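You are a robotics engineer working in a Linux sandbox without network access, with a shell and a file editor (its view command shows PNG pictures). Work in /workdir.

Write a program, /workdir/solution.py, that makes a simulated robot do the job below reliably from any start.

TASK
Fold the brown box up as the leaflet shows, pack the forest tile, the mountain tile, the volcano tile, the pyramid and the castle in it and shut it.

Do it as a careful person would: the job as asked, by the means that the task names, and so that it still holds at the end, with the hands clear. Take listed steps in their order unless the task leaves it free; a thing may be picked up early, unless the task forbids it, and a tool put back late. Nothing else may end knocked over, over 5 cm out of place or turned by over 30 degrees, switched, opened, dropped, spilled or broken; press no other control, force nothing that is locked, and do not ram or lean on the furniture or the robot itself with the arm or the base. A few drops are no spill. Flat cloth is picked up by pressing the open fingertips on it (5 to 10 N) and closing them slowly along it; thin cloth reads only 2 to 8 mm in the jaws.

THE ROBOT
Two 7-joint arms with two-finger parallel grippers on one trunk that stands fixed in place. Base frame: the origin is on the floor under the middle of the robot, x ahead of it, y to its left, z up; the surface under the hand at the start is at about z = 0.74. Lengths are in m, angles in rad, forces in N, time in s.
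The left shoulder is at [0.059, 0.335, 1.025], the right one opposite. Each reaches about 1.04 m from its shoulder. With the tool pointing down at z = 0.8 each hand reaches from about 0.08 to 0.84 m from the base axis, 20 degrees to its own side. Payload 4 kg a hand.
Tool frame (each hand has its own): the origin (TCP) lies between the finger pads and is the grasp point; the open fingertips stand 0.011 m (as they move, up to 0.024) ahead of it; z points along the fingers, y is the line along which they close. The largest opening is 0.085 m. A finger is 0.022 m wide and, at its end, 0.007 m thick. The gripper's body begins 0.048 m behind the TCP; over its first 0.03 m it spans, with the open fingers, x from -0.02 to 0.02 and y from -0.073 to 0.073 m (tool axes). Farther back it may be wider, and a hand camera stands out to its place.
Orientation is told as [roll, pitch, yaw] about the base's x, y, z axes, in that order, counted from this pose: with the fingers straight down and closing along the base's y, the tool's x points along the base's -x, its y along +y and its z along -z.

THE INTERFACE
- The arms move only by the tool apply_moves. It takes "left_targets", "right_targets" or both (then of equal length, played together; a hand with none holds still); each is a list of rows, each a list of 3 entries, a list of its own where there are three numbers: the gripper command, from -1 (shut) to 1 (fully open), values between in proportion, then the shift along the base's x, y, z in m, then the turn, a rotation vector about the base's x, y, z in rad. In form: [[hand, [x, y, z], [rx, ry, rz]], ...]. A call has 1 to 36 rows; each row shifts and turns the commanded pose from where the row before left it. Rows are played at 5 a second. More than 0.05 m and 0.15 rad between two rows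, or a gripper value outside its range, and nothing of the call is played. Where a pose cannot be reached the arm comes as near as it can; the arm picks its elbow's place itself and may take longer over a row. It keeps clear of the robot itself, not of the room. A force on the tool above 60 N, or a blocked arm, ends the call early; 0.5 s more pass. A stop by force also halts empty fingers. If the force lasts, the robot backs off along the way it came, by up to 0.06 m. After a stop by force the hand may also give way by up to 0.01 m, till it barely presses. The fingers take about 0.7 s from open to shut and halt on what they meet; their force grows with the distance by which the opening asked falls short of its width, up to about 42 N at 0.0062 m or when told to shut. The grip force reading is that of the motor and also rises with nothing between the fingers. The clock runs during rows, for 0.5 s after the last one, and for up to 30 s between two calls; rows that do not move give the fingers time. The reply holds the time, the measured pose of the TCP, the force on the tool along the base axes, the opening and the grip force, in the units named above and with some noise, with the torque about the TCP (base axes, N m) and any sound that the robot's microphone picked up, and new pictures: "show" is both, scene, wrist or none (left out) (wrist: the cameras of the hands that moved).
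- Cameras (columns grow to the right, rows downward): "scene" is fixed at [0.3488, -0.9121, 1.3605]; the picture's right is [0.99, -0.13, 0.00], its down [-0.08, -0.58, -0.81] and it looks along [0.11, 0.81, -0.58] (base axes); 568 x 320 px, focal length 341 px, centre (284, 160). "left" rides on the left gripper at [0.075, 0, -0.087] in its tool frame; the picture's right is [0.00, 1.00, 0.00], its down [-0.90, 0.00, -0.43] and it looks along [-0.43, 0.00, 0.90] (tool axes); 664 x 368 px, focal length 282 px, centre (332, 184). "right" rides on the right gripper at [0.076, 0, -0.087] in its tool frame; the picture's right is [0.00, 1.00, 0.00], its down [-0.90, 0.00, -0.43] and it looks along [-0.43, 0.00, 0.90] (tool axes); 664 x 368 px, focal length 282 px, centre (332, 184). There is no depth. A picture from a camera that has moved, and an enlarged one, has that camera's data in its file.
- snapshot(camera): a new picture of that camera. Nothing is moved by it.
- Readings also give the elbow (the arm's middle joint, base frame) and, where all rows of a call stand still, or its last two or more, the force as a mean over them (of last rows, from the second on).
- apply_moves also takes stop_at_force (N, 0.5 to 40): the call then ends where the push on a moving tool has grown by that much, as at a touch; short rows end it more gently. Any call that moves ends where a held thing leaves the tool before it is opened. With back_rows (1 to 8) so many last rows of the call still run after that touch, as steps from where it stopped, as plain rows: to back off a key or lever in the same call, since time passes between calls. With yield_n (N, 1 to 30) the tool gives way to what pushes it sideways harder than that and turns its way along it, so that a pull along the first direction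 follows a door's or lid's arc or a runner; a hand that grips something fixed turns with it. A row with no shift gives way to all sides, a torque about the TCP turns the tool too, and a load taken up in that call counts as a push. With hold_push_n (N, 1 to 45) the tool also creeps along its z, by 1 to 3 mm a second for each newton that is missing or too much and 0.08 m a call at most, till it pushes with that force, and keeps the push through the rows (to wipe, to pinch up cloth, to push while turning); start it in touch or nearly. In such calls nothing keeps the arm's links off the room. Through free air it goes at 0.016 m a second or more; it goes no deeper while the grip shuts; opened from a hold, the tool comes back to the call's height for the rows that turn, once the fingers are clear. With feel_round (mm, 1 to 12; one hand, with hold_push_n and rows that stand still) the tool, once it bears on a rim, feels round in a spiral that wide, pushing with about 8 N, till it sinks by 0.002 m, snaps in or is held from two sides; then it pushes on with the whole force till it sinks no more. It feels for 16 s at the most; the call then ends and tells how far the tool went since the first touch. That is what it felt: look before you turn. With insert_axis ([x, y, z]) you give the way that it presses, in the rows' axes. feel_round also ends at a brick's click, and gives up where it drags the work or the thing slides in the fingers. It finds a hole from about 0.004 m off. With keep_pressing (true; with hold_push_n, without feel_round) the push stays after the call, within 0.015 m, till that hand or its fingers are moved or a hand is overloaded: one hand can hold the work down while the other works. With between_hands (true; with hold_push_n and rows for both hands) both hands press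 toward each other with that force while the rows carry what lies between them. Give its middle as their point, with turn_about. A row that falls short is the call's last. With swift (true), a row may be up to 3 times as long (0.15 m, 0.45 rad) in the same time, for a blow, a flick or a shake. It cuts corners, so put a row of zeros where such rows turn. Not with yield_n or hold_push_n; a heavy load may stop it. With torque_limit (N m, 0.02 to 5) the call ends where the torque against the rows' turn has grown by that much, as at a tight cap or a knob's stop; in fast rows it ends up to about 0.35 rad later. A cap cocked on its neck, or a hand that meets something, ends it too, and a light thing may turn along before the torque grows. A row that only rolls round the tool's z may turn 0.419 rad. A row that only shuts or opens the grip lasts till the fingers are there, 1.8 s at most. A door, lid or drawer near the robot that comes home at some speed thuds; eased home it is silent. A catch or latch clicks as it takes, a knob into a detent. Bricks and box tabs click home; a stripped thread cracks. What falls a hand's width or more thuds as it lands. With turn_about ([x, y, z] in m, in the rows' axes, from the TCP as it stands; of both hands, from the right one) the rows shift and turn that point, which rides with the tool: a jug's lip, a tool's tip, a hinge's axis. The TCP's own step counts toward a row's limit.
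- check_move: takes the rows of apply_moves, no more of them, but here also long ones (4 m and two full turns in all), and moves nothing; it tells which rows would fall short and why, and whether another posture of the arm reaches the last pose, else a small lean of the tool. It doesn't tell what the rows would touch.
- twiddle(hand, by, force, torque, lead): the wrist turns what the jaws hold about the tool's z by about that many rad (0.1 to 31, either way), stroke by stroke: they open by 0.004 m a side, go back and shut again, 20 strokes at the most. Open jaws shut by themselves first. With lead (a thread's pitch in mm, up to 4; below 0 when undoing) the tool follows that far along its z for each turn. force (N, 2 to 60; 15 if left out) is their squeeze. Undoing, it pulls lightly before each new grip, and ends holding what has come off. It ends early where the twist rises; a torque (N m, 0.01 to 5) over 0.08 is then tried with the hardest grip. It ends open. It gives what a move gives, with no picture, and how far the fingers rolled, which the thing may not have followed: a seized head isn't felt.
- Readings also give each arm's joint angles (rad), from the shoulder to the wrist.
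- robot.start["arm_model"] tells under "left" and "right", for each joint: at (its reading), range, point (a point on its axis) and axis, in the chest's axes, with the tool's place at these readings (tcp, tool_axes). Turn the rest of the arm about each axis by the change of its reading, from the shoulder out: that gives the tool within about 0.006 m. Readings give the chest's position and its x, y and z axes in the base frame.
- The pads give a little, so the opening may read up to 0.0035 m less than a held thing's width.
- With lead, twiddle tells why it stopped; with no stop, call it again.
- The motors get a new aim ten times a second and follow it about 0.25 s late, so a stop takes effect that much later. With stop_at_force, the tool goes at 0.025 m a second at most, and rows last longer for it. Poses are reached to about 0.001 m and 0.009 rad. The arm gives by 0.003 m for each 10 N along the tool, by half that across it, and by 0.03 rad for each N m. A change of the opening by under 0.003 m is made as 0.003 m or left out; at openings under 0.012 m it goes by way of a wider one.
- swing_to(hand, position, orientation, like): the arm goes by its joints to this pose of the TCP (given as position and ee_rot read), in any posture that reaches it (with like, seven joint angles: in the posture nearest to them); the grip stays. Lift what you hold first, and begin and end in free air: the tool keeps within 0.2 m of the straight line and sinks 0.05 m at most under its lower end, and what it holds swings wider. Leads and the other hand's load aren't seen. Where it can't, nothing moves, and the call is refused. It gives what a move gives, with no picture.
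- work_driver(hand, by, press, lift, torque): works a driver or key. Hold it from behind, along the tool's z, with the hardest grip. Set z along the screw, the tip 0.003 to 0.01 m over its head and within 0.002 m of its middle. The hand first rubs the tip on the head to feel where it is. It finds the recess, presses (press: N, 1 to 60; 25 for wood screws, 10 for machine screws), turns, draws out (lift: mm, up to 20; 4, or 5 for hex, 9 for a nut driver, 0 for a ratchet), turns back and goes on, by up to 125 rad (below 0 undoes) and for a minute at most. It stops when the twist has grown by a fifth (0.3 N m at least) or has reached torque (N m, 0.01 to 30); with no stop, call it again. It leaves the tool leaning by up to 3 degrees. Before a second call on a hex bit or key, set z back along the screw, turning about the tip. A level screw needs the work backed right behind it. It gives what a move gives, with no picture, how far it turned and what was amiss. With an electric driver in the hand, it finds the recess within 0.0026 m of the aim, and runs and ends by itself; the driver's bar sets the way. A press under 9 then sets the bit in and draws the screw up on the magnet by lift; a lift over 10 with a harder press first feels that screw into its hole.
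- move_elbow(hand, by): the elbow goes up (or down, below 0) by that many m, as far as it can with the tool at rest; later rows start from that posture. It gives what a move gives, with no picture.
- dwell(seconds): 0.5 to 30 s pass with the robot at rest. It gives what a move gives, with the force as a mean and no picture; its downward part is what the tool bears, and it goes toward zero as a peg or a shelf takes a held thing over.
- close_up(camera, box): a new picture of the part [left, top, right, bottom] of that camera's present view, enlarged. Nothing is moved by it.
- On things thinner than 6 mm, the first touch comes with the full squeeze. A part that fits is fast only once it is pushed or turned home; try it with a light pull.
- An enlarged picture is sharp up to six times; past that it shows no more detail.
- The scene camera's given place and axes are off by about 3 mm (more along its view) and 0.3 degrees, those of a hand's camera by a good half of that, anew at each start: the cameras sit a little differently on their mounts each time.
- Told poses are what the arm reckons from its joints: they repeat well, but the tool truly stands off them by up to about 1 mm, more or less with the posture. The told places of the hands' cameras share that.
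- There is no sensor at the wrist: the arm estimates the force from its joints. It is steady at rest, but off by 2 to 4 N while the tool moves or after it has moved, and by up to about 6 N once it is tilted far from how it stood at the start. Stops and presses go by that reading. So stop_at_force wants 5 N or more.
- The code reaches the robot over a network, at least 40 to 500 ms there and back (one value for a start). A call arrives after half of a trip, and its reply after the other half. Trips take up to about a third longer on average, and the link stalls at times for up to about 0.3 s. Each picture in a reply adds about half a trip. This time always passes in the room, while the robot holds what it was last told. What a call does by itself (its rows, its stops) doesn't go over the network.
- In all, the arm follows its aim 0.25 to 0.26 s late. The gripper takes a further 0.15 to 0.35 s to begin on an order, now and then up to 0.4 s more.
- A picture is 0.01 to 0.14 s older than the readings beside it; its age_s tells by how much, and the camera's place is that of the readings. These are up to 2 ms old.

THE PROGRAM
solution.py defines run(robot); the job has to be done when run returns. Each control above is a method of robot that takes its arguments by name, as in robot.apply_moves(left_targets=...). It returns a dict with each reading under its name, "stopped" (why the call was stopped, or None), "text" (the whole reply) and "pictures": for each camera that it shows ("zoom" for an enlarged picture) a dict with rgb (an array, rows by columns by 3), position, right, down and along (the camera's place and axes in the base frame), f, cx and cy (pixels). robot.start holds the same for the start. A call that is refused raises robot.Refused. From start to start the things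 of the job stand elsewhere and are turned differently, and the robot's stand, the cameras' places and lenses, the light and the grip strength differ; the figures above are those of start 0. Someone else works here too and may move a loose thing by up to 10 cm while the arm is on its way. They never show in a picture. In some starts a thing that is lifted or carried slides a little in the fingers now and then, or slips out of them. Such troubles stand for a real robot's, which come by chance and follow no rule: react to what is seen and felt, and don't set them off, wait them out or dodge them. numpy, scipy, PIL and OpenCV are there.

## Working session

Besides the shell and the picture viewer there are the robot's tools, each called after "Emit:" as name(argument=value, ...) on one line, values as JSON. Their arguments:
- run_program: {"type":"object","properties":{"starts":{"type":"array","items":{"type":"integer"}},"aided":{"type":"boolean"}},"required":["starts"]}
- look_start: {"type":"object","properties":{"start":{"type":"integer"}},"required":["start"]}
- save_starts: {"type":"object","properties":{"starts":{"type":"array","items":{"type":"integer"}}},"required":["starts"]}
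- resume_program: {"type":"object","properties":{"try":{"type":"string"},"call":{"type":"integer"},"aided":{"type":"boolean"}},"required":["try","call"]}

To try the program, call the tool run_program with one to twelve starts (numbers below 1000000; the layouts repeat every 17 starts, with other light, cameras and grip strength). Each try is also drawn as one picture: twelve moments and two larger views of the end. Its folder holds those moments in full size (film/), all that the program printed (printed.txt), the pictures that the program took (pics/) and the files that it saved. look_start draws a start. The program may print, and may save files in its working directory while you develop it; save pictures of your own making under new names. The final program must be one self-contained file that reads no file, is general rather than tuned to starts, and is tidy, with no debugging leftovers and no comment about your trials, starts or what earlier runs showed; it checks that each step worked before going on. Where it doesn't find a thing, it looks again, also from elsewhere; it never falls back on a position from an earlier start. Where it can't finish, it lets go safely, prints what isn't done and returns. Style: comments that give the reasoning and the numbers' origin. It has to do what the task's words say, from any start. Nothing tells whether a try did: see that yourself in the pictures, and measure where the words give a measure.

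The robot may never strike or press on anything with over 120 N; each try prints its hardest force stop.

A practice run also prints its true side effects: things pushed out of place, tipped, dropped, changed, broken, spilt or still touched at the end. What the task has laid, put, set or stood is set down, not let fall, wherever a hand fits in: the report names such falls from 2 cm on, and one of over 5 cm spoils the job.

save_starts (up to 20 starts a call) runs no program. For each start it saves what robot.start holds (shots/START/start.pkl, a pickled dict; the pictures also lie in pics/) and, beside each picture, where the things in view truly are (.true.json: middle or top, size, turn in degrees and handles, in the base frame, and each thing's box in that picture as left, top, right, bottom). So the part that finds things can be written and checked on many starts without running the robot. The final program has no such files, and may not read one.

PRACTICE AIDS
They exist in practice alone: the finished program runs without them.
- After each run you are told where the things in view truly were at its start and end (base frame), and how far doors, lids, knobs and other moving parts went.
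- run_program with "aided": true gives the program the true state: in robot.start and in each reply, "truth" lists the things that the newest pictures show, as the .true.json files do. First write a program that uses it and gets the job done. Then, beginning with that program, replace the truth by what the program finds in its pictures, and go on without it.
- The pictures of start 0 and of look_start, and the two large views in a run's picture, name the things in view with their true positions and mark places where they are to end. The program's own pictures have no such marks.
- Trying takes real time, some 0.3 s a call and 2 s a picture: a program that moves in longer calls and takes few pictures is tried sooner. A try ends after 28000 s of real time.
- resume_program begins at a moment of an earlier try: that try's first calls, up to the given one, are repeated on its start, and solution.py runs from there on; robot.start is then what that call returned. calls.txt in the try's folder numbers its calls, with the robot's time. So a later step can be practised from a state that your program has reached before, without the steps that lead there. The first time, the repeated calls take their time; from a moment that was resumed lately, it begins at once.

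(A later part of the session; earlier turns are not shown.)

```bash
cd /workdir; cat src/b_see.py
```

```text
# ---------------------------------------------------------------------------------------------
# The box as a model, and fitting it to the hand cameras' pictures

CARD = 3.0
SIDE = {1: "far", -1: "near"}
END = {1: "front", -1: "back"}


def panel_table():
    """name: (parent, a point of the hinge, the way out from it, convex outlines when flat).

    Measured on enlarged pictures of the flat blank.
    """
    def strip(u0, v0, u1, v1):
        return [(u0, v0), (u1, v1), (-u1, v1), (-u0, v0)]

    def mirrored(k, *outline):
        return [(k * u, v) for u, v in outline]

    tabs = [mirrored(k, (37, 185), (70.5, 185), (70.5, 188.3), (37, 188.3)) for k in SIDE]
    panels = {
        "floor": (None, None, None, [strip(96.5, -81.5, 96.5, 82)]),
        "front wall": ("floor", (0, 82), (0, 1), [strip(98.2, 82, 98.2, 131.5)]),
        "wall top": ("front wall", (0, 131.5), (0, 1), [strip(94.3, 131.5, 94.3, 138)]),
        "inner wall": ("wall top", (0, 138), (0, 1), [strip(94, 138, 91, 185.3)] + tabs),
        "back wall": ("floor", (0, -81.5), (0, -1), [strip(96.5, -81.5, 96.5, -130)]),
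        "lid": ("back wall", (0, -130), (0, -1), [strip(92.5, -130, 92.5, -283)]),
        "flap": ("lid", (0, -283), (0, -1), [strip(85, -283, 74, -324.5)])}
    for k, side in SIDE.items():
        panels[f"{side} side"] = ("floor", (k * 96.5, 0), (k, 0), [mirrored(
            k, (96.5, -79), (145.5, -79), (145.5, 79), (96.5, 79))])
        panels[f"{side} front ear"] = (f"{side} side", (0, 78.5), (0, 1), [mirrored(
            k, (99.8, 78.5), (143.5, 78.5), (143.5, 118), (133.6, 138.4), (99.8, 138.4))])
        panels[f"{side} back ear"] = (f"{side} side", (0, -78.5), (0, -1), [mirrored(
            k, (99.2, -78.5), (143, -78.5), (143, -115), (132.8, -134.5), (99.2, -134.5))])
        panels[f"{side} wing"] = ("lid", (k * 92, 0), (k, 0), [mirrored(
            k, (92.5, -137.2), (99.2, -138.4), (106.4, -143.2), (114.7, -151.6), (122, -163),
            (131.8, -181.3), (131.8, -261.7), (92.5, -275.8))])
    return panels


PANELS = panel_table()
HINGES = list(PANELS)[1:]


class Box(Frame):
    """The box's place on the table and the angle of each hinge (0 is flat, 90 folded in)."""

    def __init__(self, x, y, yaw, angles=None):
        super().__init__(x, y, yaw)
        self.angles = {**dict.fromkeys(HINGES, 0.0), **(angles or {})}

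    def placed(self, x, y, yaw):
        return Box(x, y, yaw, self.angles)

    def folded(self, angles):
        return Box(self.x, self.y, self.yaw, {**self.angles, **angles})

    def apart(self, other):
        """How far the ends of the box lie from those of another placing of it."""
        ends = [[0, 100, 0], [0, -250, 0]]
        return np.linalg.norm(self.world(ends) - other.world(ends), axis=1).max()

    def slabs(self):
        """The corners of every convex piece of card, in the base frame."""
        placing, slabs = {}, []
        for name, (parent, hinge, out, outlines) in PANELS.items():
            R, t = self.R, self.world([0, 0, 0])
            if parent:
                R0, t0 = placing[parent]
                at = np.array([*hinge, CARD / 2])
                R = R0 @ turn([out[1] * self.angles[name], -out[0] * self.angles[name], 0])
                t = t0 + R0 @ at - R @ at
            placing[name] = R, t
            slabs += [np.array([(*p, z) for z in (0, CARD) for p in outline]) @ R.T + t
                      for outline in outlines]
        return slabs


def sample(image, pixels, outside=0.0):
    """Bilinear values of an image at an array of (column, row)."""
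    at = np.asarray(pixels, np.float32).reshape(-1, pixels.shape[-2], 2)
    values = cv2.remap(image, at, None, cv2.INTER_LINEAR, borderValue=outside)
    return values.reshape(pixels.shape[:-1] + image.shape[2:])


def filled(shape, point_sets):
    """Mask of the convex hulls of some sets of pixels."""
    mask = np.zeros(shape, np.uint8)
    for points in point_sets:
        corners = np.round(np.clip(points, -2e4, 2e4) * 8).astype(np.int32)
        cv2.fillConvexPoly(mask, cv2.convexHull(corners), 1, shift=3)
    return mask


def hand_balls(q, whole=False):
    """(x, y, z, radius) of balls that cover the fingers of a hand at q, or the whole hand."""
    end, half = finger_length(q.opening), q.opening / 2
    balls = [(x, k * y, z, r) for k in SIDE for y, z, r, xs in (
        (half + 3, end - 4, 8, (-6, 6)), (half + 3, end - 14, 9, (-6, 6)),
        (half + 5, end - 26, 12, (-5, 5)), (half + 13, end - 42, 19, (0,)),
        (half * 0.7 + 22, end - 62, 25, (0,))) for x in xs]
    if whole:
        balls += [(0, 0, z, 52) for z in range(-85, -330, -40)]
        balls += [(x, y, -100, 36) for x in (45, 76) for y in (-40, 0, 40)]
    balls = np.array(balls, float)
    return np.c_[q.p + balls[:, :3] @ q.R.T, balls[:, 3]]


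def arm_balls(rig, hand, whole):
    """The same for a hand where it is now; the whole of it takes in the forearm."""
    q = rig.pose(hand)
    forearm = np.linspace(q.wrist, np.array(rig.reply[hand + "_elbow"]) * 1000, 8 * whole)
    return np.vstack([hand_balls(q, whole), np.c_[forearm, np.full(len(forearm), 60)]])


class View:
    """One picture of a hand camera.

    `brown` is log(red / blue): shadows leave it alone, and whatever the colour cast the table
    reads -0.1 to 0.15 and the card 0.47 more. `mount` is how far the camera truly sits off its
    told place, as a shift and a turn in its own axes.
    """

    def __init__(self, picture, hand, mount, balls):
        self.hand, self.mount = hand, mount
        self.rgb = picture["rgb"].astype(np.float32) + 4
        self.shape = self.rgb.shape[:2]
        self.place = np.array(picture["position"]) * 1000
        self.axes = np.array([picture[key] for key in ("right", "down", "along")])
        self.f, self.centre = picture["f"], np.array([picture["cx"], picture["cy"]]) - 0.5
        self.brown = np.log(self.rgb[..., 0] / self.rgb[..., 2])
        self.clear = self._not_behind(balls)
        light = cv2.blur(self.rgb[..., 1], (3, 3))
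        # 1 on card, -1 on the table, 0 where the robot or darkness hides which it is.
        self.card = (np.clip((cv2.blur(self.brown, (3, 3)) - 0.27) / 0.15, -1, 1)
                     * self.clear * np.clip((light - 25) / 20, 0, 1))

    def _not_behind(self, balls):
        rows, columns = np.mgrid[1.5:self.shape[0]:4, 1.5:self.shape[1]:4]
        rays = self.rays(np.dstack([columns, rows]))
        centres = balls[:, :3] - self.place
        along = np.maximum(rays @ centres.T, 0)
        clear = np.all(np.sum(centres ** 2, 1) - along ** 2 > balls[:, 3] ** 2, -1)
        return cv2.resize(clear.astype(np.float32), self.shape[::-1])

    def rays(self, pixels):
        d = np.concatenate([(pixels - self.centre) / self.f, np.ones_like(pixels[..., :1])], -1)
        return d / np.linalg.norm(d, axis=-1, keepdims=True) @ turn(self.mount[3:]).T @ self.axes

    def depth(self, points):
        return (points - self.place) @ self.axes[2]

    def project(self, points, mount=None):
        mount = self.mount if mount is None else mount
        c = ((points - self.place) @ self.axes.T - mount[:3]) @ turn(mount[3:])
        return c[..., :2] / np.maximum(c[..., 2:], 1) * self.f + self.centre

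    def covered(self, slabs):
        return filled(self.shape, [self.project(s) for s in slabs if self.depth(s).min() > 15])

    def outline(self, slabs):
        """Points where the card should stand out against the table, 5 pixels apart.

        Each is given as two corners, its share of the way between them, and its outward normal.
        """
        found, first = [], 0
        for slab in slabs:
            pixels = self.project(slab)
            if self.depth(slab).min() > 15:
                hull = cv2.convexHull(pixels.astype(np.float32), returnPoints=False)[:, 0]
                for a, b in zip(hull, np.roll(hull, -1)):
                    d = pixels[b] - pixels[a]
                    length = np.linalg.norm(d)
                    for t in np.arange(3, min(length, 3000) - 2.5, 5) / max(length, 1):
                        found.append((first + a, first + b, t, d[1] / length, -d[0] / length))
            first += len(slab)
        found = np.array(found).reshape(-1, 5)
        ends, share, normals = found[:, :2].astype(int), found[:, 2:3], found[:, 3:]
        if len(found):
            at = between(self.project(np.vstack(slabs)), ends, share)
            across = at[:, None] + normals[:, None] * np.array([-4, 1.5, 3, 5])[:, None]
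            covered = self.covered(slabs).astype(np.float32)
            keep = ((sample(self.clear, across).min(1) > 0.9)
                    & (sample(covered, across[:, 2:]).max(1) < 0.1))
            ends, share, normals = ends[keep], share[keep], normals[keep]
        return ends, share, normals

    def edges(self, at, normals, reach):
        """How far along each normal card turns into table; nan where it doesn't within reach."""
        steps = np.arange(-reach - 4, reach + 5)
        line = at[:, None] + normals[:, None] * steps[:, None]
        along = normals[:, None, ::-1] * [1, -1]
        brown = np.mean([sample(self.brown, line + along * k) for k in (-1.5, 0, 1.5)], 0)
        card = sample(self.card, line)

        def beside(values, offsets):
            return np.mean([values[:, 4 + k:len(steps) - 4 + k] for k in offsets], 0)

        inner, outer = beside(brown, (-3, -2)), beside(brown, (2, 3))
        real = (beside(card, (-3, -2)) > 0.3) & (beside(card, (2, 3, 4)) < -0.5)
        sharp = beside(brown, (-3, -2, -1)) - beside(brown, (1, 2, 3))
        best = np.argmax(np.where(real, sharp * (1 - 0.3 * abs(steps[4:-4]) / reach), -1), 1)
        pick = np.arange(len(at)), best
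        share = (beside(brown, (-1, 0, 1)) - outer)[pick] / np.maximum((inner - outer)[pick], 0.1)
        return np.where(real[pick], steps[4:-4][best] + 3 * (np.clip(share, 0, 1) - 0.5), np.nan)


def between(pixels, ends, share):
    return pixels[ends[:, 0]] * (1 - share) + pixels[ends[:, 1]] * share


def fit_box(views, box, loose, mounts=None):
    """Move the model until its outline lies on the card's edges in all views.

    `loose` tells by how many degrees a hinge may be off; the others are trusted to 1.5. Given
    `mounts`, those are fitted too. Returns the box and the share of its outline that was found,
    which is 0 where the views leave its place open.
    """
    prior = np.r_[box.x, box.y, box.yaw, [box.angles[h] for h in HINGES], np.zeros(12)]
    # The mounts' spread is the stated one; 0.001 keeps them where they are.
    spread = np.r_[30, 30, 10, [loose.get(h, 1.5) for h in HINGES],
                   np.tile([2, 2, 3, 0.2, 0.2, 0.2], 2) if mounts else np.full(12, 0.001)]
    first = {hand: 3 + len(HINGES) + 6 * k for k, hand in enumerate(HANDS)}

    def model(values):
        return Box(*values[:3], dict(zip(HINGES, values[3:])))

    def pixels(values):
        corners = np.vstack(model(values).slabs())
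        return [view.project(corners, view.mount + values[first[view.hand]:][:6]) for view in views]

    values = prior.copy()
    count = len(values) if mounts else first["left"]
    for reach in (16, 12, 8, 5, 3, 3):
        now = pixels(values)
        nudged = [pixels(values + 0.05 * unit) for unit in np.eye(len(values))[:count]]
        slabs, slopes, misses = model(values).slabs(), [], []
        for i, view in enumerate(views):
            ends, share, normals = view.outline(slabs)
            if len(ends):
                at = between(now[i], ends, share)
                misses.append(view.edges(at, normals, reach))
                slopes.append(np.transpose([np.sum((between(p[i], ends, share) - at) * normals, 1)
                                            for p in nudged]) / 0.05)
        if not misses:
            return box, 0.0
        miss, slope = np.concatenate(misses), np.vstack(slopes)
        seen = ~np.isnan(miss)
        miss, slope, change = miss[seen], slope[seen], np.zeros(count)
        for _ in range(6):
            # Neighbouring points err alike, so each counts as good to 1.5 pixels only.
            weight = 1 / (1 + ((miss - slope @ change) / (reach / 4)) ** 2) ** 2 / 1.5 ** 2
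            normal = slope.T * weight @ slope + np.diag(spread[:count] ** -2.0)
            pull = slope.T * weight @ miss + ((prior - values) / spread ** 2)[:count]
            change = np.linalg.solve(normal, pull)
        values[:count] += change
    doubt = np.sqrt(np.diag(np.linalg.inv(normal)))
    found = np.sum(abs(miss - slope @ change) < 1.5) / len(seen) * (doubt[:2].max() < 2)
    if mounts and found > 0.6:
        for hand in HANDS:
            mounts[hand] += values[first[hand]:][:6]
    return model(values), found


def scan_hinges(views, box, choices):
    """The choice of hinge angles whose picture covers most card and least table."""
    def score(angles):
        slabs = box.folded(angles).slabs()
        return sum(np.sum(view.covered(slabs) * view.card) for view in views)
    return box.folded(max(choices, key=score))


def search_box(views, box, span, turns):
    """The best place for the box within `span` of where it is thought to be, to about 4 mm."""
    cell, half = 4, 100
    steps = np.arange(-half - span // cell, half + span // cell + 1) * cell
    ground = np.dstack([*np.meshgrid(box.x + steps, box.y + steps), np.full((len(steps),) * 2, TABLE)])
    maps = [sample(view.card, view.project(ground)) for view in views]
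    best = (-np.inf, box)
    for yaw in box.yaw + np.asarray(turns):
        slabs, score = box.placed(box.x, box.y, yaw).slabs(), 0
        for view, ground_map in zip(views, maps):
            # What the card hides of the table from this camera, against a rim of bare table.
            eye = view.place - UP * TABLE
            hidden = [eye[:2] + (s[:, :2] - eye[:2]) * eye[2] / np.maximum(view.place[2] - s[:, 2:], 20)
                      for s in slabs]
            mask = filled((2 * half + 1,) * 2, [(h - [box.x, box.y]) / cell + half for h in hidden])
            pattern = 3.0 * mask - 2.0 * cv2.dilate(mask, np.ones((9, 9)))
            score = score + cv2.matchTemplate(ground_map, pattern.astype(np.float32), cv2.TM_CCORR)
        row, column = np.unravel_index(np.argmax(score), score.shape)
        if score[row, column] > best[0]:
            best = score[row, column], box.placed(*ground[row + half, column + half, :2], wrap(yaw))
    return best[1]
```

```bash
cd /workdir; cat src/c_room.py
```

```text
# ---------------------------------------------------------------------------------------------
# Finding the blank, and a place on the table where there is room to fold it

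GOOD_FIT = 0.6      # share of the outline; the rest may lie against the board or the floor


class Room:
    """A map of the bare table: how far each place lies from the nearest thing or edge."""
    CELL = 5
    CORNER = np.array([100, -900])

    def __init__(self, views, box):
        x, y = np.meshgrid(np.arange(100, 1100, self.CELL), np.arange(-900, 600, self.CELL))
        ground = np.dstack([x, y, np.full(x.shape, TABLE)])
        bare = np.any([sample(self._bare(view, box), view.project(ground)) > 0.5 for view in views], 0)
        # Grey floor can pass for table here and there, so the near edge is taken as a line.
        rows = np.flatnonzero(bare.any(1) & (y[:, 0] < 0))
        slope, edge = siegelslopes(x[rows, bare[rows].argmax(1)], y[rows, 0])
        top = (x >= edge + slope * y).astype(np.uint8)
        blank = filled(x.shape, [self._cells(slab) for slab in box.slabs()])
        free = cv2.morphologyEx(bare.astype(np.uint8) | blank, cv2.MORPH_CLOSE, np.ones((5, 5)))
        self.to_things = self._distance(free | (1 - top))
        self.to_anything = self._distance(free & top)

    @staticmethod
    def _bare(view, box):
        """The smooth grey patches next to the card; shadows are too soft to break them up."""
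        light = np.log(cv2.GaussianBlur(view.rgb[..., 1], (0, 0), 1.5))
        smooth = (np.hypot(*np.gradient(light)) < 0.025) & (view.card < -0.5)
        count, labels = cv2.connectedComponents(cv2.erode(smooth.astype(np.uint8), np.ones((3, 3))))
        rim = (cv2.dilate(view.covered(box.slabs()), np.ones((25, 25))) > 0) & (labels > 0)
        shares = np.bincount(labels[rim], minlength=count)
        if not shares.any():
            return np.zeros(view.shape, np.float32)
        # The leaflet is brighter and warmer than the table, the robot's stand darker.
        table = labels == np.argmax(np.bincount(labels.ravel()) * (shares > 0))
        keep = [k for k in np.flatnonzero(shares > 60)
                if abs(np.median(light[rim & (labels == k)]) - np.median(light[rim & table])) < 0.25
                and abs(view.brown[labels == k].mean() - view.brown[table].mean()) < 0.04]
        return cv2.dilate(np.isin(labels, keep).astype(np.float32), np.ones((5, 5)))

    def _cells(self, points):
        return (points[..., :2] - self.CORNER) / self.CELL

    def _distance(self, free):
        inside, outside = (cv2.distanceTransform(m, cv2.DIST_L2, 5) for m in (free, 1 - free))
        return (inside - outside) * self.CELL

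    def best_place(self, box, area, poses):
        """The place where an area around the box is free and the hands reach all their poses.

        `area` is an outline in the box frame; poses(box) lists (hand, pose) at the ends of reach.
        """
        rim = np.vstack([np.linspace(a, b, 12) for a, b in zip(area, area[1:] + area[:1])])
        rim = np.vstack([rim, rim[::3] * 0.7, rim[::3] * 0.35])
        x, y = np.meshgrid(np.arange(350, 700, 5.0), np.arange(-400, 50, 5.0))
        shifts = np.c_[x.ravel(), y.ravel(), np.zeros(x.size)]
        best = (-np.inf,)
        for yaw in range(-15, 16, 3):
            here = box.placed(0, 0, yaw)
            points = shifts[:, None] + here.world(np.c_[rim, np.zeros(len(rim))])
            room = sample(self.to_anything, self._cells(points), -100).min(1)
            reach = np.min([reach_margin(hand, shifts + q.wrist) for hand, q in poses(here)], 0)
            # The scarcer of the two counts most; where both are ample, stay square and near.
            score = (np.minimum(np.minimum(room + 10, reach), 25)
                     + 0.2 * (np.minimum(room, 25) + np.minimum(reach, 45)) - 0.15 * abs(yaw)
                     - 0.005 * np.hypot(x - box.x, y - box.y).ravel())
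            k = np.argmax(score)
            if score[k] > best[0]:
                best = score[k], box.placed(*shifts[k, :2], yaw), room[k], reach[k]
        if best[2] < -20 or best[3] < -5:
            raise Trouble("there is no room for the box within reach")
        return best[1]

    def path(self, box, goal):
        """Small steps from one place to another that brush the things around as little as can be."""
        start = np.array([box.x, box.y, box.yaw])
        change = np.array([goal.x - box.x, goal.y - box.y, wrap(goal.yaw - box.yaw)])
        corners = box.local(np.vstack(box.slabs()))

        def steps(shift, turned, back):
            via = start + change * [shift, shift, turned] + [0, -back, 0]
            return [box.placed(*place) for a, b in ((start, via), (via, start + change))
                    for place in np.linspace(a, b, 2 + int(np.max(abs(b - a) / [10, 10, 2])))[1:]]

        def brush(path):
            points = np.array([step.world(corners) for step in path])
            return max(5 - sample(self.to_things, self._cells(points), 100).min(1)[2:].min(initial=5), 0)

        paths = [steps(*way) for way in itertools.product((0.5, 1, 0), (0.5, 0, 1), (0, 30))]
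        return min(paths, key=lambda path: brush(path) + 0.03 * len(path))


class Job:
    """The rig, what is known of the box and the room, and the ways to look at and hold the box."""

    def __init__(self, robot):
        self.rig = Rig(robot)
        self.mounts = {hand: np.zeros(6) for hand in HANDS}
        self.box = self.room = None
        self.holds, self.tiles, self.packed = {}, {}, {}

    def view(self, hand):
        balls = np.vstack([arm_balls(self.rig, h, whole=h != hand) for h in HANDS])
        picture = self.rig.robot.snapshot(camera=hand)["pictures"][hand]
        return View(picture, hand, self.mounts[hand], balls)

    def stand(self, poses):
        """Bring the hands to these poses, crossing no lower than they are to end."""
        rig = self.rig
        ways = {hand: rig.over(hand, q, q.tip[2] - TABLE) for hand, q in poses.items()
                if not q.same(rig.aim[hand])}
        if ways:
            rig.travel(ways, rest=1)

    def views_from(self, poses):
        self.stand(poses)
        return [self.view(hand) for hand in poses]

    def look(self, poses, loose=None, choices=({},)):
        """Find the box anew from these poses, or from higher up. Returns how far it had moved.

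        `choices` are guesses at hinges that may stand anywhere; `loose` is as in fit_box.
        """
        for rise in (0, 70, 140):
            views = self.views_from({hand: q.moved(rise * UP) for hand, q in poses.items()})
            here = scan_hinges(views, self.box, choices)
            # Someone may have moved it by 10 cm, too far for the fit alone.
            there = scan_hinges(views, search_box(views, here, 140, range(-40, 41, 5)), choices)
            (near, found), (far, found_far) = (fit_box(views, b, loose or {}) for b in (here, there))
            box, found = (far, found_far) if found_far > found + 0.05 else (near, found)
            if found > GOOD_FIT:
                moved, self.box = box.apart(self.box), box
                return moved
        raise Trouble("the box is not to be seen")

    def lift(self, hand, height=110):
        """Straight up, slowly at first: the arm is still bent if it has been pressing."""
        q = self.rig.aim[hand]
        self.holds.pop(hand, None)
        if q.tip[2] - TABLE < height:
            clear = min(max(self.rig.pose(hand).tip[2] - TABLE + 12, 15), height)
            self.rig.move({hand: q.at_height(clear)}, step=10, rest=0)
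            self.rig.travel({hand: q.at_height(height)})

    def hold(self, hand, spot, force, watch):
        """Bear on the card at spot(box), while the other hand sees from watch(box) that it is there."""
        rig = self.rig
        if self.holds.get(hand) is spot:
            return
        for other in set(self.holds) - {hand}:
            self.lift(other)
        for _ in range(4):
            self.stand(watch(self.box))
            self.lift(hand, 70)
            rig.travel({hand: rig.over(hand, spot(self.box).at_height(75), 100)})
            if self.look(watch(self.box)) > 10:
                continue
            if not rig.move({hand: spot(self.box).moved(10 * UP)}, step=20, rest=0, stop_at_force=12):
                rig.press({hand: spot(self.box)}, force)
                if self.look(watch(self.box)) < 7:
                    self.holds[hand] = spot
                    return
        raise Trouble("the box could not be held")


def floor_spot(box):
    """The left hand on the front of the floor, leaning out of the right hand's way."""
    return box.pose([0, 58, CARD], 90, (0, 35), 0, (0, 11))


def over_blank(box):
    return {"left": floor_spot(box).at_height(130), "right": box.pose([0, -205, 130], -270, (0, -10))}


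def from_front(box):
    return {"left": box.pose([0, 110, 150], 270)}


def find_blank(job):
    """Find the blank, map the table and measure how the hand cameras sit on their mounts.

    A camera that sits off its place sees the blank shifted one way from one side and the other way
    from the other, so each hand looks from both sides, and from high and low.
    """
    table = Frame(0, 0, 0)
    for shift in ([0, 0, 0], [40, -80, 20], [-40, 60, 20]):
        def high(left, left_yaw, right, right_yaw):
            return {"left": table.pose(np.add(left, shift), left_yaw, opening=85),
                    "right": table.pose(np.add(right, shift), right_yaw, opening=85)}

        views = job.views_from(high([450, 110, 320], 0, [480, -240, 320], -90))
        views += job.views_from(high([470, 100, 320], 90, [590, -380, 320], -180))
        views += job.views_from(high([470, 60, 320], 270, [490, -380, 320], -270))
        box = search_box(views, Box(500, -150, 0), 340, range(-180, 180, 6))
        box, found = fit_box(views, box, {})
        if found < GOOD_FIT - 0.2:
            continue
        views += job.views_from(from_front(box))
        views += job.views_from(over_blank(box))
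        # Each arm stands a millimetre or so off its reckoning, so each is fitted by itself.
        fits = [fit_box([v for v in views if v.hand == hand], box, dict.fromkeys(HINGES, 0.3), job.mounts)
                for hand in HANDS]
        if min(found for _, found in fits) > GOOD_FIT:
            box = fits[1][0]
            job.box, job.room = box, Room(views, box)
            return
    raise Trouble("the blank was not found")


def tail_spot(box, lean=0):
    return box.pose([0, -305, CARD], -270, (lean, 0), 0, (7 * np.sign(lean), 0))


def drag(job, area, poses, head_spot):
    """Drag the card to where `area` is free and `poses` are in reach, a fingertip on each end."""
    rig, goal = job.rig, job.room.best_place(job.box, area, poses)
    for _ in range(6):
        if job.box.apart(goal) < 9:
            return
        if job.look(over_blank(job.box)) > 10:
            continue
        # Near its shoulder the right hand has to lean away from it.
        lean = np.interp(job.box.world([0, -305, 0])[0], [300, 420], [15, 0])
        path = [{"left": head_spot(box), "right": tail_spot(box, lean)}
                for box in [job.box] + job.room.path(job.box, goal)]
        rig.travel({hand: q.at_height(70) for hand, q in path[0].items()})
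        rig.press(path[0], 9)
        # The pads grip the card (0.6) better than the card the table (0.4), but bend the arms
        # back by 4 mm in doing so.
        ways = {}
        for hand in HANDS:
            way = [step[hand].moved(rig.aim[hand].p - path[0][hand].p) for step in path[1:]]
            ahead = way[-1].p - rig.aim[hand].p
            ways[hand] = way + [way[-1].moved(4 * ahead / max(np.linalg.norm(ahead), 4))]
        rig.move(ways)
        job.box = job.box.placed(goal.x, goal.y, goal.yaw)
        job.look(over_blank(job.box))
    if job.box.apart(goal) > 25:
        raise Trouble("the box could not be moved to a free place")
```

```bash
cd /workdir; cat src/d_fold.py
```

```text
# ---------------------------------------------------------------------------------------------
# Folding

class Flap:
    """A flat panel with a free edge, as the right or left hand's pad works on it.

    The hand leans 5 degrees outward, so that only the outer finger reaches the table.
    """

    def __init__(self, box, hand, hinge, out, length, yaw, opening):
        self.box, self.hand, self.length, self.yaw, self.opening = box, hand, length, yaw, opening
        self.hinge, self.way = np.array(hinge, float), np.array(out, float)
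        self.out = box.R @ [*out, 0]

    def pad(self, r, z, lean=5):
        """The pad's lower edge r outward of the hinge and z above the table."""
        return self.box.pose([*(self.hinge + self.way * r), z], self.yaw, lean * self.way,
                             self.opening, self.way * self.opening / 2)

    def behind(self, angle):
        """The pad's edge on the outer face of the panel at this angle, 10 mm from its end."""
        r, half = self.length - 10, CARD / 2
        return self.pad(r * cos(angle) + half * sin(angle), half + r * sin(angle) - half * cos(angle))

    def hook(self, rig, top=60, push=15, stiffness=5.5, more=0, lean=5):
        """Pry the panel off the table: no finger gets under it.

        The pad pushes on the cut edge with `push`, along the card, and takes it round by friction
        against the crease's `stiffness` (1.6 N m per m of crease). The edge is found by touch,
        with the fingertip bearing on the table with 5 N. Once the edge is up, the push may grow
        by `more` and the hand come over to `lean`.
        """
        hand, out, length = self.hand, self.out, self.length
        rig.travel({hand: rig.over(hand, self.pad(length + 10, 12), 90)}, rest=1)
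        give, free = rig.give(hand), rig.force(hand)
        want = out * (push + 1) + UP * 5
        rig.move({hand: [rig.loaded(self.pad(length + r, 0), out * force + UP * 5, give)
                         for r, force in ((10, 0), (2, 3), (0, push + 1))]}, step=4)
        for _ in range(4):
            excess = rig.force(hand) - free - want
            excess = out * (excess @ out) + UP * excess[2]
            if np.abs(excess).max() < 3:
                break
            rig.move({hand: rig.aim[hand].moved(0.85 * give @ excess)}, step=4)
        self.hinge += self.way * np.clip((rig.pose(hand).p - self.pad(length, 0).p) @ out + 1, -3, 3)
        slack = rig.aim[hand].p - rig.loaded(self.pad(length, 0), want, give).p
        arc = []
        for a in np.linspace(0, top, 11):
            force = ((push + np.interp(a, [10, 25], [0, more])) * (out * cos(a) + UP * sin(a))
                     + stiffness * np.interp(a, [0, 20, 60], [0, 1, 0.7]) * (out * sin(a) - UP * cos(a)))
            q = self.pad(length * cos(a), length * sin(a), np.interp(a, [20, top], [5, lean]))
            arc.append(rig.loaded(q, force, give).moved(slack * np.interp(a, [0, 40], [1, 0])))
        rig.move({hand: arc}, step=6)
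        rig.travel({hand: [self.pad((length + 4) * cos(top), (length + 4) * sin(top), lean),
                           self.pad(length + 12, length * sin(top))]}, step=15)

    def sweep(self, rig, angle, seconds):
        """Get behind the pried-up panel, bend it to `angle` and hold it there: creases creep."""
        hand, length = self.hand, self.length
        rig.travel({hand: rig.over(hand, self.pad(length + 8, 4), 0)}, step=20)
        way = [self.pad(length * cos(a), max(3, length * sin(a) - 12)) for a in range(20, 61, 10)]
        rig.move({hand: way + [self.behind(a) for a in np.linspace(70, angle, 9)]}, step=8)
        rig.bend(hand, self.behind(angle))
        if seconds:
            rig.dwell(seconds)
        rig.travel({hand: [self.behind(a) for a in np.linspace(angle, 70, 5)]
                    + [self.pad(length - 5, length - 10), self.pad(length - 5, 90)]}, step=20)


def crease(job, name, flap, watch, rest, angle, seconds, **prying):
    """Bend a panel until it stands by itself at rest = (least, wanted) degrees.

    flap(box) tells how it is worked; `angle` and `seconds` are those of the first try.
    """
    for _ in range(5):
        if job.box.angles[name] >= rest[0]:
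            return
        work = flap(job.box)
        if job.box.angles[name] < 15:
            work.hook(job.rig, **prying)
        work.sweep(job.rig, angle, seconds)
        job.look(watch(job.box), {name: 15}, [{name: a} for a in range(0, 111, 5)])
        if job.box.angles[name] > 15:
            # It keeps about half of what is added to the bend.
            angle = min(angle + 2 * (rest[1] - job.box.angles[name]), angle + 8, 176)
    if job.box.angles[name] < rest[0] - 3:
        raise Trouble(f"the {name} does not stay up")


def side_flap(box, k):
    return Flap(box, "right", (k * 96.5, -22), (k, 0), 49, -270, 85)


def from_behind(box):
    return {"right": box.pose([0, -110, 150], -270)}


def fold_sides(job):
    """Both sides must stand at 85 or more, or the inner wall will land on their ears."""
    job.hold("left", floor_spot, 35, from_behind)
    for k, side in SIDE.items():
        crease(job, f"{side} side", lambda box: side_flap(box, k), from_behind, (85.5, 88), 151, 20)
        for end in END.values():
            job.box.angles[f"{side} {end} ear"] = -9   # levered outward by the deep bend
        job.look(from_behind(job.box), {f"{side} {end} ear": 8 for end in END.values()})


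def ear_grip(box, hand, k, j, angle, opening=0, z=25):
    """A hand astride the ear of side k and end j, 40 mm from its hinge."""
    yaw = 180 - 90 * k if hand == "left" else 90 * k - 180
    if (hand, k, j) == ("right", 1, 1):
        yaw = -270
    return box.pose([k * (96.5 - 40 * sin(angle)), j * (78.5 + 40 * cos(angle)), z],
                    yaw + k * j * angle, opening=opening)


def fold_ear(job, hand, k, j, watch):
    """Pinch an ear and turn it in; a push would lean its side wall outward again."""
    rig, name = job.rig, f"{SIDE[k]} {END[j]} ear"
    for _ in range(3):
        def grip(*args):
            return ear_grip(job.box, hand, k, j, *args)

        rig.travel({hand: rig.over(hand, grip(-8, 44, 65), 90)})
        if not rig.move({hand: grip(-8, 44)}, step=20, rest=0, stop_at_force=10):
            rig.move({hand: grip(0)}, rest=3)
            if 0.8 < rig.width(hand) < 6:
                rig.move({hand: [grip(a) for a in np.linspace(0, 148, 21)]})
                rig.dwell(4)
                rig.move({hand: [grip(a) for a in np.linspace(148, 86, 10)]}, rest=0)
                rig.move({hand: grip(86, 30)}, rest=3)
                job.lift(hand, 90)
                job.box.angles[name] = 86
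                return
            rig.move({hand: grip(0, 44)}, rest=3)
        job.lift(hand)
        job.look(watch(job.box), {name: 10})
    raise Trouble(f"the {name} could not be gripped")


def aside_spot(box):
    return box.pose([-42, 20, CARD], 90, (-12, 30), 0, (-7, 11))


def back_spot(box):
    return box.pose([0, -55, CARD], -180, (0, -25), 0, (0, -7))


def fold_ears(job):
    """The right hand does three ears; for the last it holds, and the left does it."""
    for k, j, spot in ((1, -1, floor_spot), (-1, -1, floor_spot), (1, 1, aside_spot)):
        if job.box.angles[f"{SIDE[k]} {END[j]} ear"] < 80:
            job.hold("left", spot, 30, from_behind)
            fold_ear(job, "right", k, j, from_behind)
    if job.box.angles["near front ear"] < 80:
        job.stand(from_behind(job.box))
        job.hold("right", back_spot, 35, from_front)
        fold_ear(job, "left", -1, 1, from_front)


def wall_grip(box, opening=0):
    """The left hand astride the front wall and the inner wall, low down."""
    return box.pose([0, 78.8, 14], 180, opening=opening)


def wall_top_spot(box):
    return box.pose([-80, 75, 55], -270, (-12, -25))


def roll_front(job):
    """Raise the front wall and roll the inner wall over it, in one stroke of a finger."""
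    def finger(v, z, lean, opening, behind=7):
        return job.box.pose([0, v, z], 180, (0, lean), opening, (0, -opening / 2 - behind))

    # The back of the finger gets under the curled-up edge and takes it over the top, 15 mm from
    # that edge. The hand is shut while it is low, where the second finger would meet the board.
    rig = job.rig
    rig.travel({"left": rig.over("left", finger(205, 45, 25, 0), 45)}, rest=2)
    rig.travel({"left": finger(188, 9, 25, 0)}, step=20)
    rig.move({"left": [finger(*q) for q in (
        (177, 9, 25, 0), (164, 29, 25, 0), (144, 50, 25, 0), (132, 62, 23, 10), (115, 74, 20, 24),
        (97, 81, 17, 38), (77, 83, 15, 50), (66, 82, 15, 50), (55, 79, 15, 50), (47, 72, 15, 50),
        (40, 65, 15, 50), (34, 58, 15, 50))]}, step=6)
    # Then its pad swings the inner wall down about its hinge (v 75.5, z 51), while the other
    # finger backs the front wall.
    way = []
    for c in range(0, 81, 10):
        v, z = 75.5 - 38 * cos(c) - 1.5 * sin(c), 51 - 38 * sin(c) + 1.5 * cos(c)
        lean = np.interp(c, [15, 60], [15, 0])
        way.append(finger(v, z, lean, (84 - v) / cos(lean), 0))
    rig.move({"left": way}, step=3)
    rig.move({"left": wall_grip(job.box)}, rest=4)


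def click_tabs(job):
    """Press on the wall's top while the pinch comes and goes, until the tabs click into the slots.

    A tight pinch brings the tabs over the slots but keeps the inner wall from sliding down.
    """
    rig, box = job.rig, job.box
    job.lift("right", 90)
    rig.travel({"right": [box.pose([-70, 10, 90], -270, (-8, -25)), wall_top_spot(box).at_height(80)]})
    rig.move({"left": wall_grip(box, 13)}, rest=4)
    rig.press({"right": wall_top_spot(box)}, 27)
    for opening in (0, 13) * 4:
        if rig.clicks >= 2:
            break
        rig.move({"left": wall_grip(box, opening)}, rest=4)
    job.lift("right", 80)
    rig.travel({"right": [box.pose([-70, 10, 100], -270, (-8, -25)), from_behind(box)["right"]]})


def fold_front(job):
    rig, names = job.rig, ("front wall", "wall top", "inner wall")
    # Latched; let go unlatched; pried up only; flat.
    states = [dict(zip(names, angles)) for angles in ((89, 85, 95), (50, 25, 65), (0, 0, 20), (0, 0, 0))]
    for _ in range(4):
        job.hold("right", back_spot, 35, from_front)
        rig.clicks = 0
        if job.box.angles["inner wall"] < 10:
            # Prying about the wall's top curls the far end up; the whole plate would slip off.
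            Flap(job.box, "left", (0, 135), (0, 1), 50.3, 180, 55).hook(rig, 66, push=17, stiffness=6, more=11, lean=-20)
        roll_front(job)
        if 2 * CARD < rig.width("left") < 5 * CARD:
            click_tabs(job)
        rig.move({"left": wall_grip(job.box, 85)}, rest=4)
        for hand in HANDS:
            job.lift(hand)
        job.look(from_front(job.box), dict.fromkeys(names, 6), states)
        if job.box.angles["front wall"] > 80:
            job.box = job.box.folded(states[0])
            return
    raise Trouble("the front wall does not latch")


def folding_poses(box):
    """The poses of the first half of the job that are nearest to and farthest from the shoulders."""
    return [("left", floor_spot(box)), ("left", wall_grip(box)), ("right", wall_top_spot(box)),
            ("left", ear_grip(box, "left", -1, 1, 148)), ("right", ear_grip(box, "right", 1, 1, 0)),
            ("right", ear_grip(box, "right", -1, -1, 0)), ("right", back_spot(box)),
            ("right", side_flap(box, -1).pad(60, 0)), ("right", side_flap(box, 1).pad(60, 0)),
            ("right", tail_spot(box))]


def make_room(job):
    """Bring the blank to where the hands get all round it."""
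    area = [(-158, -280), (-100, -345), (100, -345), (165, -280), (175, 140), (100, 212),
            (-100, 212), (-158, 140)]
    drag(job, area, folding_poses, lambda box: box.pose([0, 160, CARD], 90, (0, 12), 0, (0, 11)))
```

```bash
cd /workdir; cat src/e_tiles.py
```

```text
# ---------------------------------------------------------------------------------------------
# The tiles: hexagons, 47 mm across the flats, on a base 11 mm thick

# log(red / green) and log(blue / green) of each tile's rim
TILES = {"forest tile": (-0.55, -0.5), "mountain tile": (0, 0), "volcano tile": (0.95, -0.05),
         "pyramid": (0.15, -1.0), "castle": (-0.4, 0.45)}
WOOD_AND_CARD = (0.22, -0.33)
FLATS, BASE, BOARD = 47, 11, 6
OPEN = 64
CLEAR_HEXAGON = 0.08
# Two, one and two, from the back: 6 mm apart, with room for the opened fingers at the sides and
# 9 mm at the front, where the lid's flap comes down.
SLOTS = [(37, -47), (-37, -47), (0, -7.5), (37, 32), (-37, 32)]


def hexagons(view, middle, span, height):
    """{name: (strength, Frame)} of the best hexagon of each tile's colour around a point.

    The picture is laid out on the plane of the tiles' tops, `height` above the table. A Frame's
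    yaw is the normal of two flats.
    """
    cell = 1.5
    steps = np.arange(-span, span, cell)
    x, y = np.meshgrid(middle[0] + steps, middle[1] + steps)
    pixels = view.project(np.dstack([x, y, np.full(x.shape, TABLE + height)]))
    colour = cv2.GaussianBlur(np.log(sample(view.rgb, pixels) + 1), (0, 0), 0.8)
    clear = cv2.erode(sample(view.clear, pixels), np.ones((5, 5)))
    down, right = np.gradient(colour, axis=(0, 1))

    def shifted(image, offset):
        move = np.float32([[1, 0, -offset[0] / cell], [0, 1, -offset[1] / cell]])
        return cv2.warpAffine(image, move, image.shape[::-1])

    # A hexagon is as strong as its weaker sides, which rules out corners and straight edges.
    sides = {}
    for a in range(0, 180, 5):
        normal, along = np.array([cos(a), sin(a)]), np.array([-sin(a), cos(a)])
        across, lengthwise = (np.linalg.norm(right * d[0] + down * d[1], axis=-1) for d in (normal, along))
        edge = (np.clip(across - lengthwise, 0, 0.2) * clear).astype(np.float32)
        edge = np.mean([shifted(edge, along * s) for s in range(-10, 11, 4)], 0)
        sides[a] = [np.log(shifted(edge, normal * k * FLATS / 2) + 0.003) for k in SIDE]
    strength = np.exp([np.mean(sides[a] + sides[a + 60] + sides[a + 120], 0) for a in range(0, 60, 5)])

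    tint = colour[..., [0, 2]] - colour[..., 1:2]
    nearest = np.argmin([np.sum((tint - t) ** 2, -1) for t in (*TILES.values(), WOOD_AND_CARD)], 0)
    radius = np.hypot(*np.mgrid[-16:17, -16:17]) * cell
    ring = ((radius > 19) & (radius < 23)).astype(np.float32)
    shares = [cv2.filter2D((nearest == k) * clear, -1, ring / ring.sum()) for k in range(len(TILES))]
    found = {}
    for k, name in enumerate(TILES):
        # The volcano's cone and the castle's walls are grey too, so colour outvotes grey.
        others = np.max(shares[:k] + shares[k + 1:], 0)
        own = (shares[k] > 0.7) & (others < 0.15) if name == "mountain tile" else shares[k] > 0.3
        yaw, row, column = np.unravel_index(np.argmax(strength * own), strength.shape)
        found[name] = (strength * own)[yaw, row, column], Frame(x[row, column], y[row, column], 5 * yaw)
    return found


def inside(box, tile):
    return bool(np.all(abs(box.local([tile.x, tile.y, 0])[:2]) < [80, 65]))


def find_tile(job, name):
    """Look the table over from above, the board first. Notes every tile that is seen on the way."""
    box = job.box
    for x, y, yaw in ((520, 230, 90), (box.x, box.y + 70, 90), (380, 300, 90), (620, 230, 90),
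                      (480, 200, 180), (400, 130, 90), (620, 110, 90)):
        pose = Frame(x, y, yaw).pose([0, 0, 290], 0, (20, 0), 85)
        seen = hexagons(job.views_from({"left": pose})[0], (x, y - 50), 330, BOARD + BASE)
        job.tiles.update({n: tile for n, (strength, tile) in seen.items()
                          if strength > CLEAR_HEXAGON and n not in job.packed})
        if name in job.tiles:
            return
    raise Trouble(f"the {name} was not found")


def tile_grip(tile, surface, opening=0):
    """The left hand on two flats of a tile that lies on `surface`, 1.5 mm clear of that.

    It leans away from its camera, which gives the camera a view from above, keeps it off the
    raised lid and lengthens the reach.
    """
    return tile.pose([0, 0, surface + 4.3], 0, (14, 0), FLATS).opened(opening)


def slot_frame(box, slot):
    return Frame(*box.world([*slot, 0])[:2], box.yaw + 90)


def finger_room(job, name, q):
    """How far the fingers at q stay from the other tiles and from the walls of the box."""
    balls = hand_balls(q)
    local = job.box.local(balls[:, :3])
    to_wall = abs(np.max(abs(local[:, :2] - [0, -1]) - [96.5, 79], 1)) - 2
    room = [np.hypot(to_wall, np.maximum(local[:, 2] - 53, 0))]
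    for other, tile in job.tiles.items():
        if other != name:
            flats = np.array([[cos(a), sin(a), 0] for a in (0, 60, 120)])
            to_side = abs(tile.local(balls[:, :3]) @ flats.T).max(1) - FLATS / 2
            room.append(np.hypot(np.maximum(to_side, 0), np.maximum(local[:, 2] - BOARD - BASE, 0)))
    # The balls are 4.5 mm fatter than the fingers.
    return np.min(room - balls[:, 3]) + 4.5


def best_flats(job, name):
    """The tile, turned to the pair of flats that the hand gets at best; None if it gets at none."""
    tile, best = job.tiles[name], (0, None)
    for yaw in np.arange(20 + (tile.yaw - 110) % 60, 260, 60):
        turned = Frame(tile.x, tile.y, yaw)
        q = tile_grip(turned, CARD, OPEN)
        score = min(finger_room(job, name, q), 6) * np.clip(reach_margin("left", q.wrist) / 15, 0, 1)
        best = max(best, (score * (1 - abs(yaw - 90) / 1000), turned), key=lambda pair: pair[0])
    return best[1]


def see_tile(job, name, tile):
    """Look for a tile from straight above the grip on `tile`. Returns its Frame, or None."""
    surface = CARD if inside(job.box, tile) else BOARD
    q = tile_grip(tile, surface, OPEN)
    view = job.views_from({"left": q.moved(-90 * q.R[:, 2])})[0]
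    strength, seen = hexagons(view, (tile.x, tile.y), 160, surface + BASE)[name]
    return seen if strength > CLEAR_HEXAGON else None


def pick_tile(job, name):
    """Take a tile where it was last seen. Returns False if it wasn't there or wasn't caught."""
    rig = job.rig
    for _ in range(4):
        tile = best_flats(job, name)
        seen = tile and see_tile(job, name, tile)
        if not seen:
            return False
        job.tiles[name] = seen
        if np.hypot(seen.x - tile.x, seen.y - tile.y) < 20:
            break
    tile = Frame(seen.x, seen.y, tile.yaw + wrap(seen.yaw - 90 - tile.yaw, 60))
    # Down until the fingertips feel what the tile lies on; they get 3.5 mm longer as they shut.
    rig.travel({"left": tile_grip(tile, 60, OPEN)})
    rig.move({"left": tile_grip(tile, -14, OPEN)}, step=6, rest=0, stop_at_force=6)
    surface = rig.pose("left").p[2] - tile_grip(tile, -5).p[2]
    if surface < BOARD + 5:
        rig.travel({"left": tile_grip(tile, surface, OPEN)}, step=6)
        rig.move({"left": tile_grip(tile, surface)}, rest=4)
        if abs(rig.width("left") - FLATS) < 4:
            return True
        rig.move({"left": tile_grip(tile, surface, OPEN)}, rest=3)
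    return False


def carry(job, way, **options):
    """Take the tile along a way. Returns whether it is still in the hand."""
    stopped = job.rig.move({"left": way}, carrying=True, **options)
    return "left the tool" not in (stopped or "") and job.rig.width("left") > FLATS - 10


def place_tile(job, name, slot):
    """Bring the held tile over the front wall and set it down by touch. Returns whether it held."""
    rig, wall = job.rig, 62
    # Low over the other tiles, so that a tile that slips has not far to fall.
    height = wall if job.box.local(rig.aim["left"].tip)[1] < 125 else 34
    gate = tile_grip(slot_frame(job.box, (slot[0], 135)), height)
    if not carry(job, rig.over("left", gate, height + 4.3), step=25):
        return False
    for _ in range(3):
        job.look(beside(job.box), {"back wall": 3, "lid": 3})
        place = slot_frame(job.box, slot)
        if not (carry(job, rig.over("left", tile_grip(place, wall), wall + 4.3), step=25)
                and carry(job, tile_grip(place, -10), step=5, rest=0, stop_at_force=5)):
            return False
        down = rig.pose("left").p[2] - tile_grip(place, 0).p[2]
        # Any higher than on another tile, it has come down on a wall: the box was moved.
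        if down < 30:
            rig.move({"left": tile_grip(place, down + 1, FLATS + 6)}, rest=4)
            job.tiles[name] = place
            return True
        if not carry(job, rig.over("left", gate.at_height(wall + 4.3), wall + 4.3), step=25):
            return False
    raise Trouble(f"the {name} could not be set down in the box")


def pack_tile(job, name):
    """Bring a tile into the next free slot; one that slips is looked for and taken again."""
    rig = job.rig
    free = [slot for slot in SLOTS if slot not in job.packed.values()]
    for _ in range(8):
        if name not in job.tiles:
            find_tile(job, name)
        tile = job.tiles[name]
        if inside(job.box, tile):
            misses = np.linalg.norm(job.box.local([tile.x, tile.y, 0])[:2] - free, axis=1)
            if misses.min() < 6 or not best_flats(job, name):
                job.packed[name] = free[np.argmin(misses)]
                return
        placed = pick_tile(job, name) and place_tile(job, name, free[0])
        job.lift("left", 90)
        if placed:
            job.tiles[name] = see_tile(job, name, job.tiles[name]) or job.tiles[name]
        else:
            del job.tiles[name]
        rig.travel({"left": rig.over("left", tile_grip(slot_frame(job.box, (0, 150)), 100, OPEN), 100)})
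    raise Trouble(f"the {name} could not be packed")


def pack_tiles(job):
    for name in TILES:
        if name not in job.packed:
            pack_tile(job, name)
```

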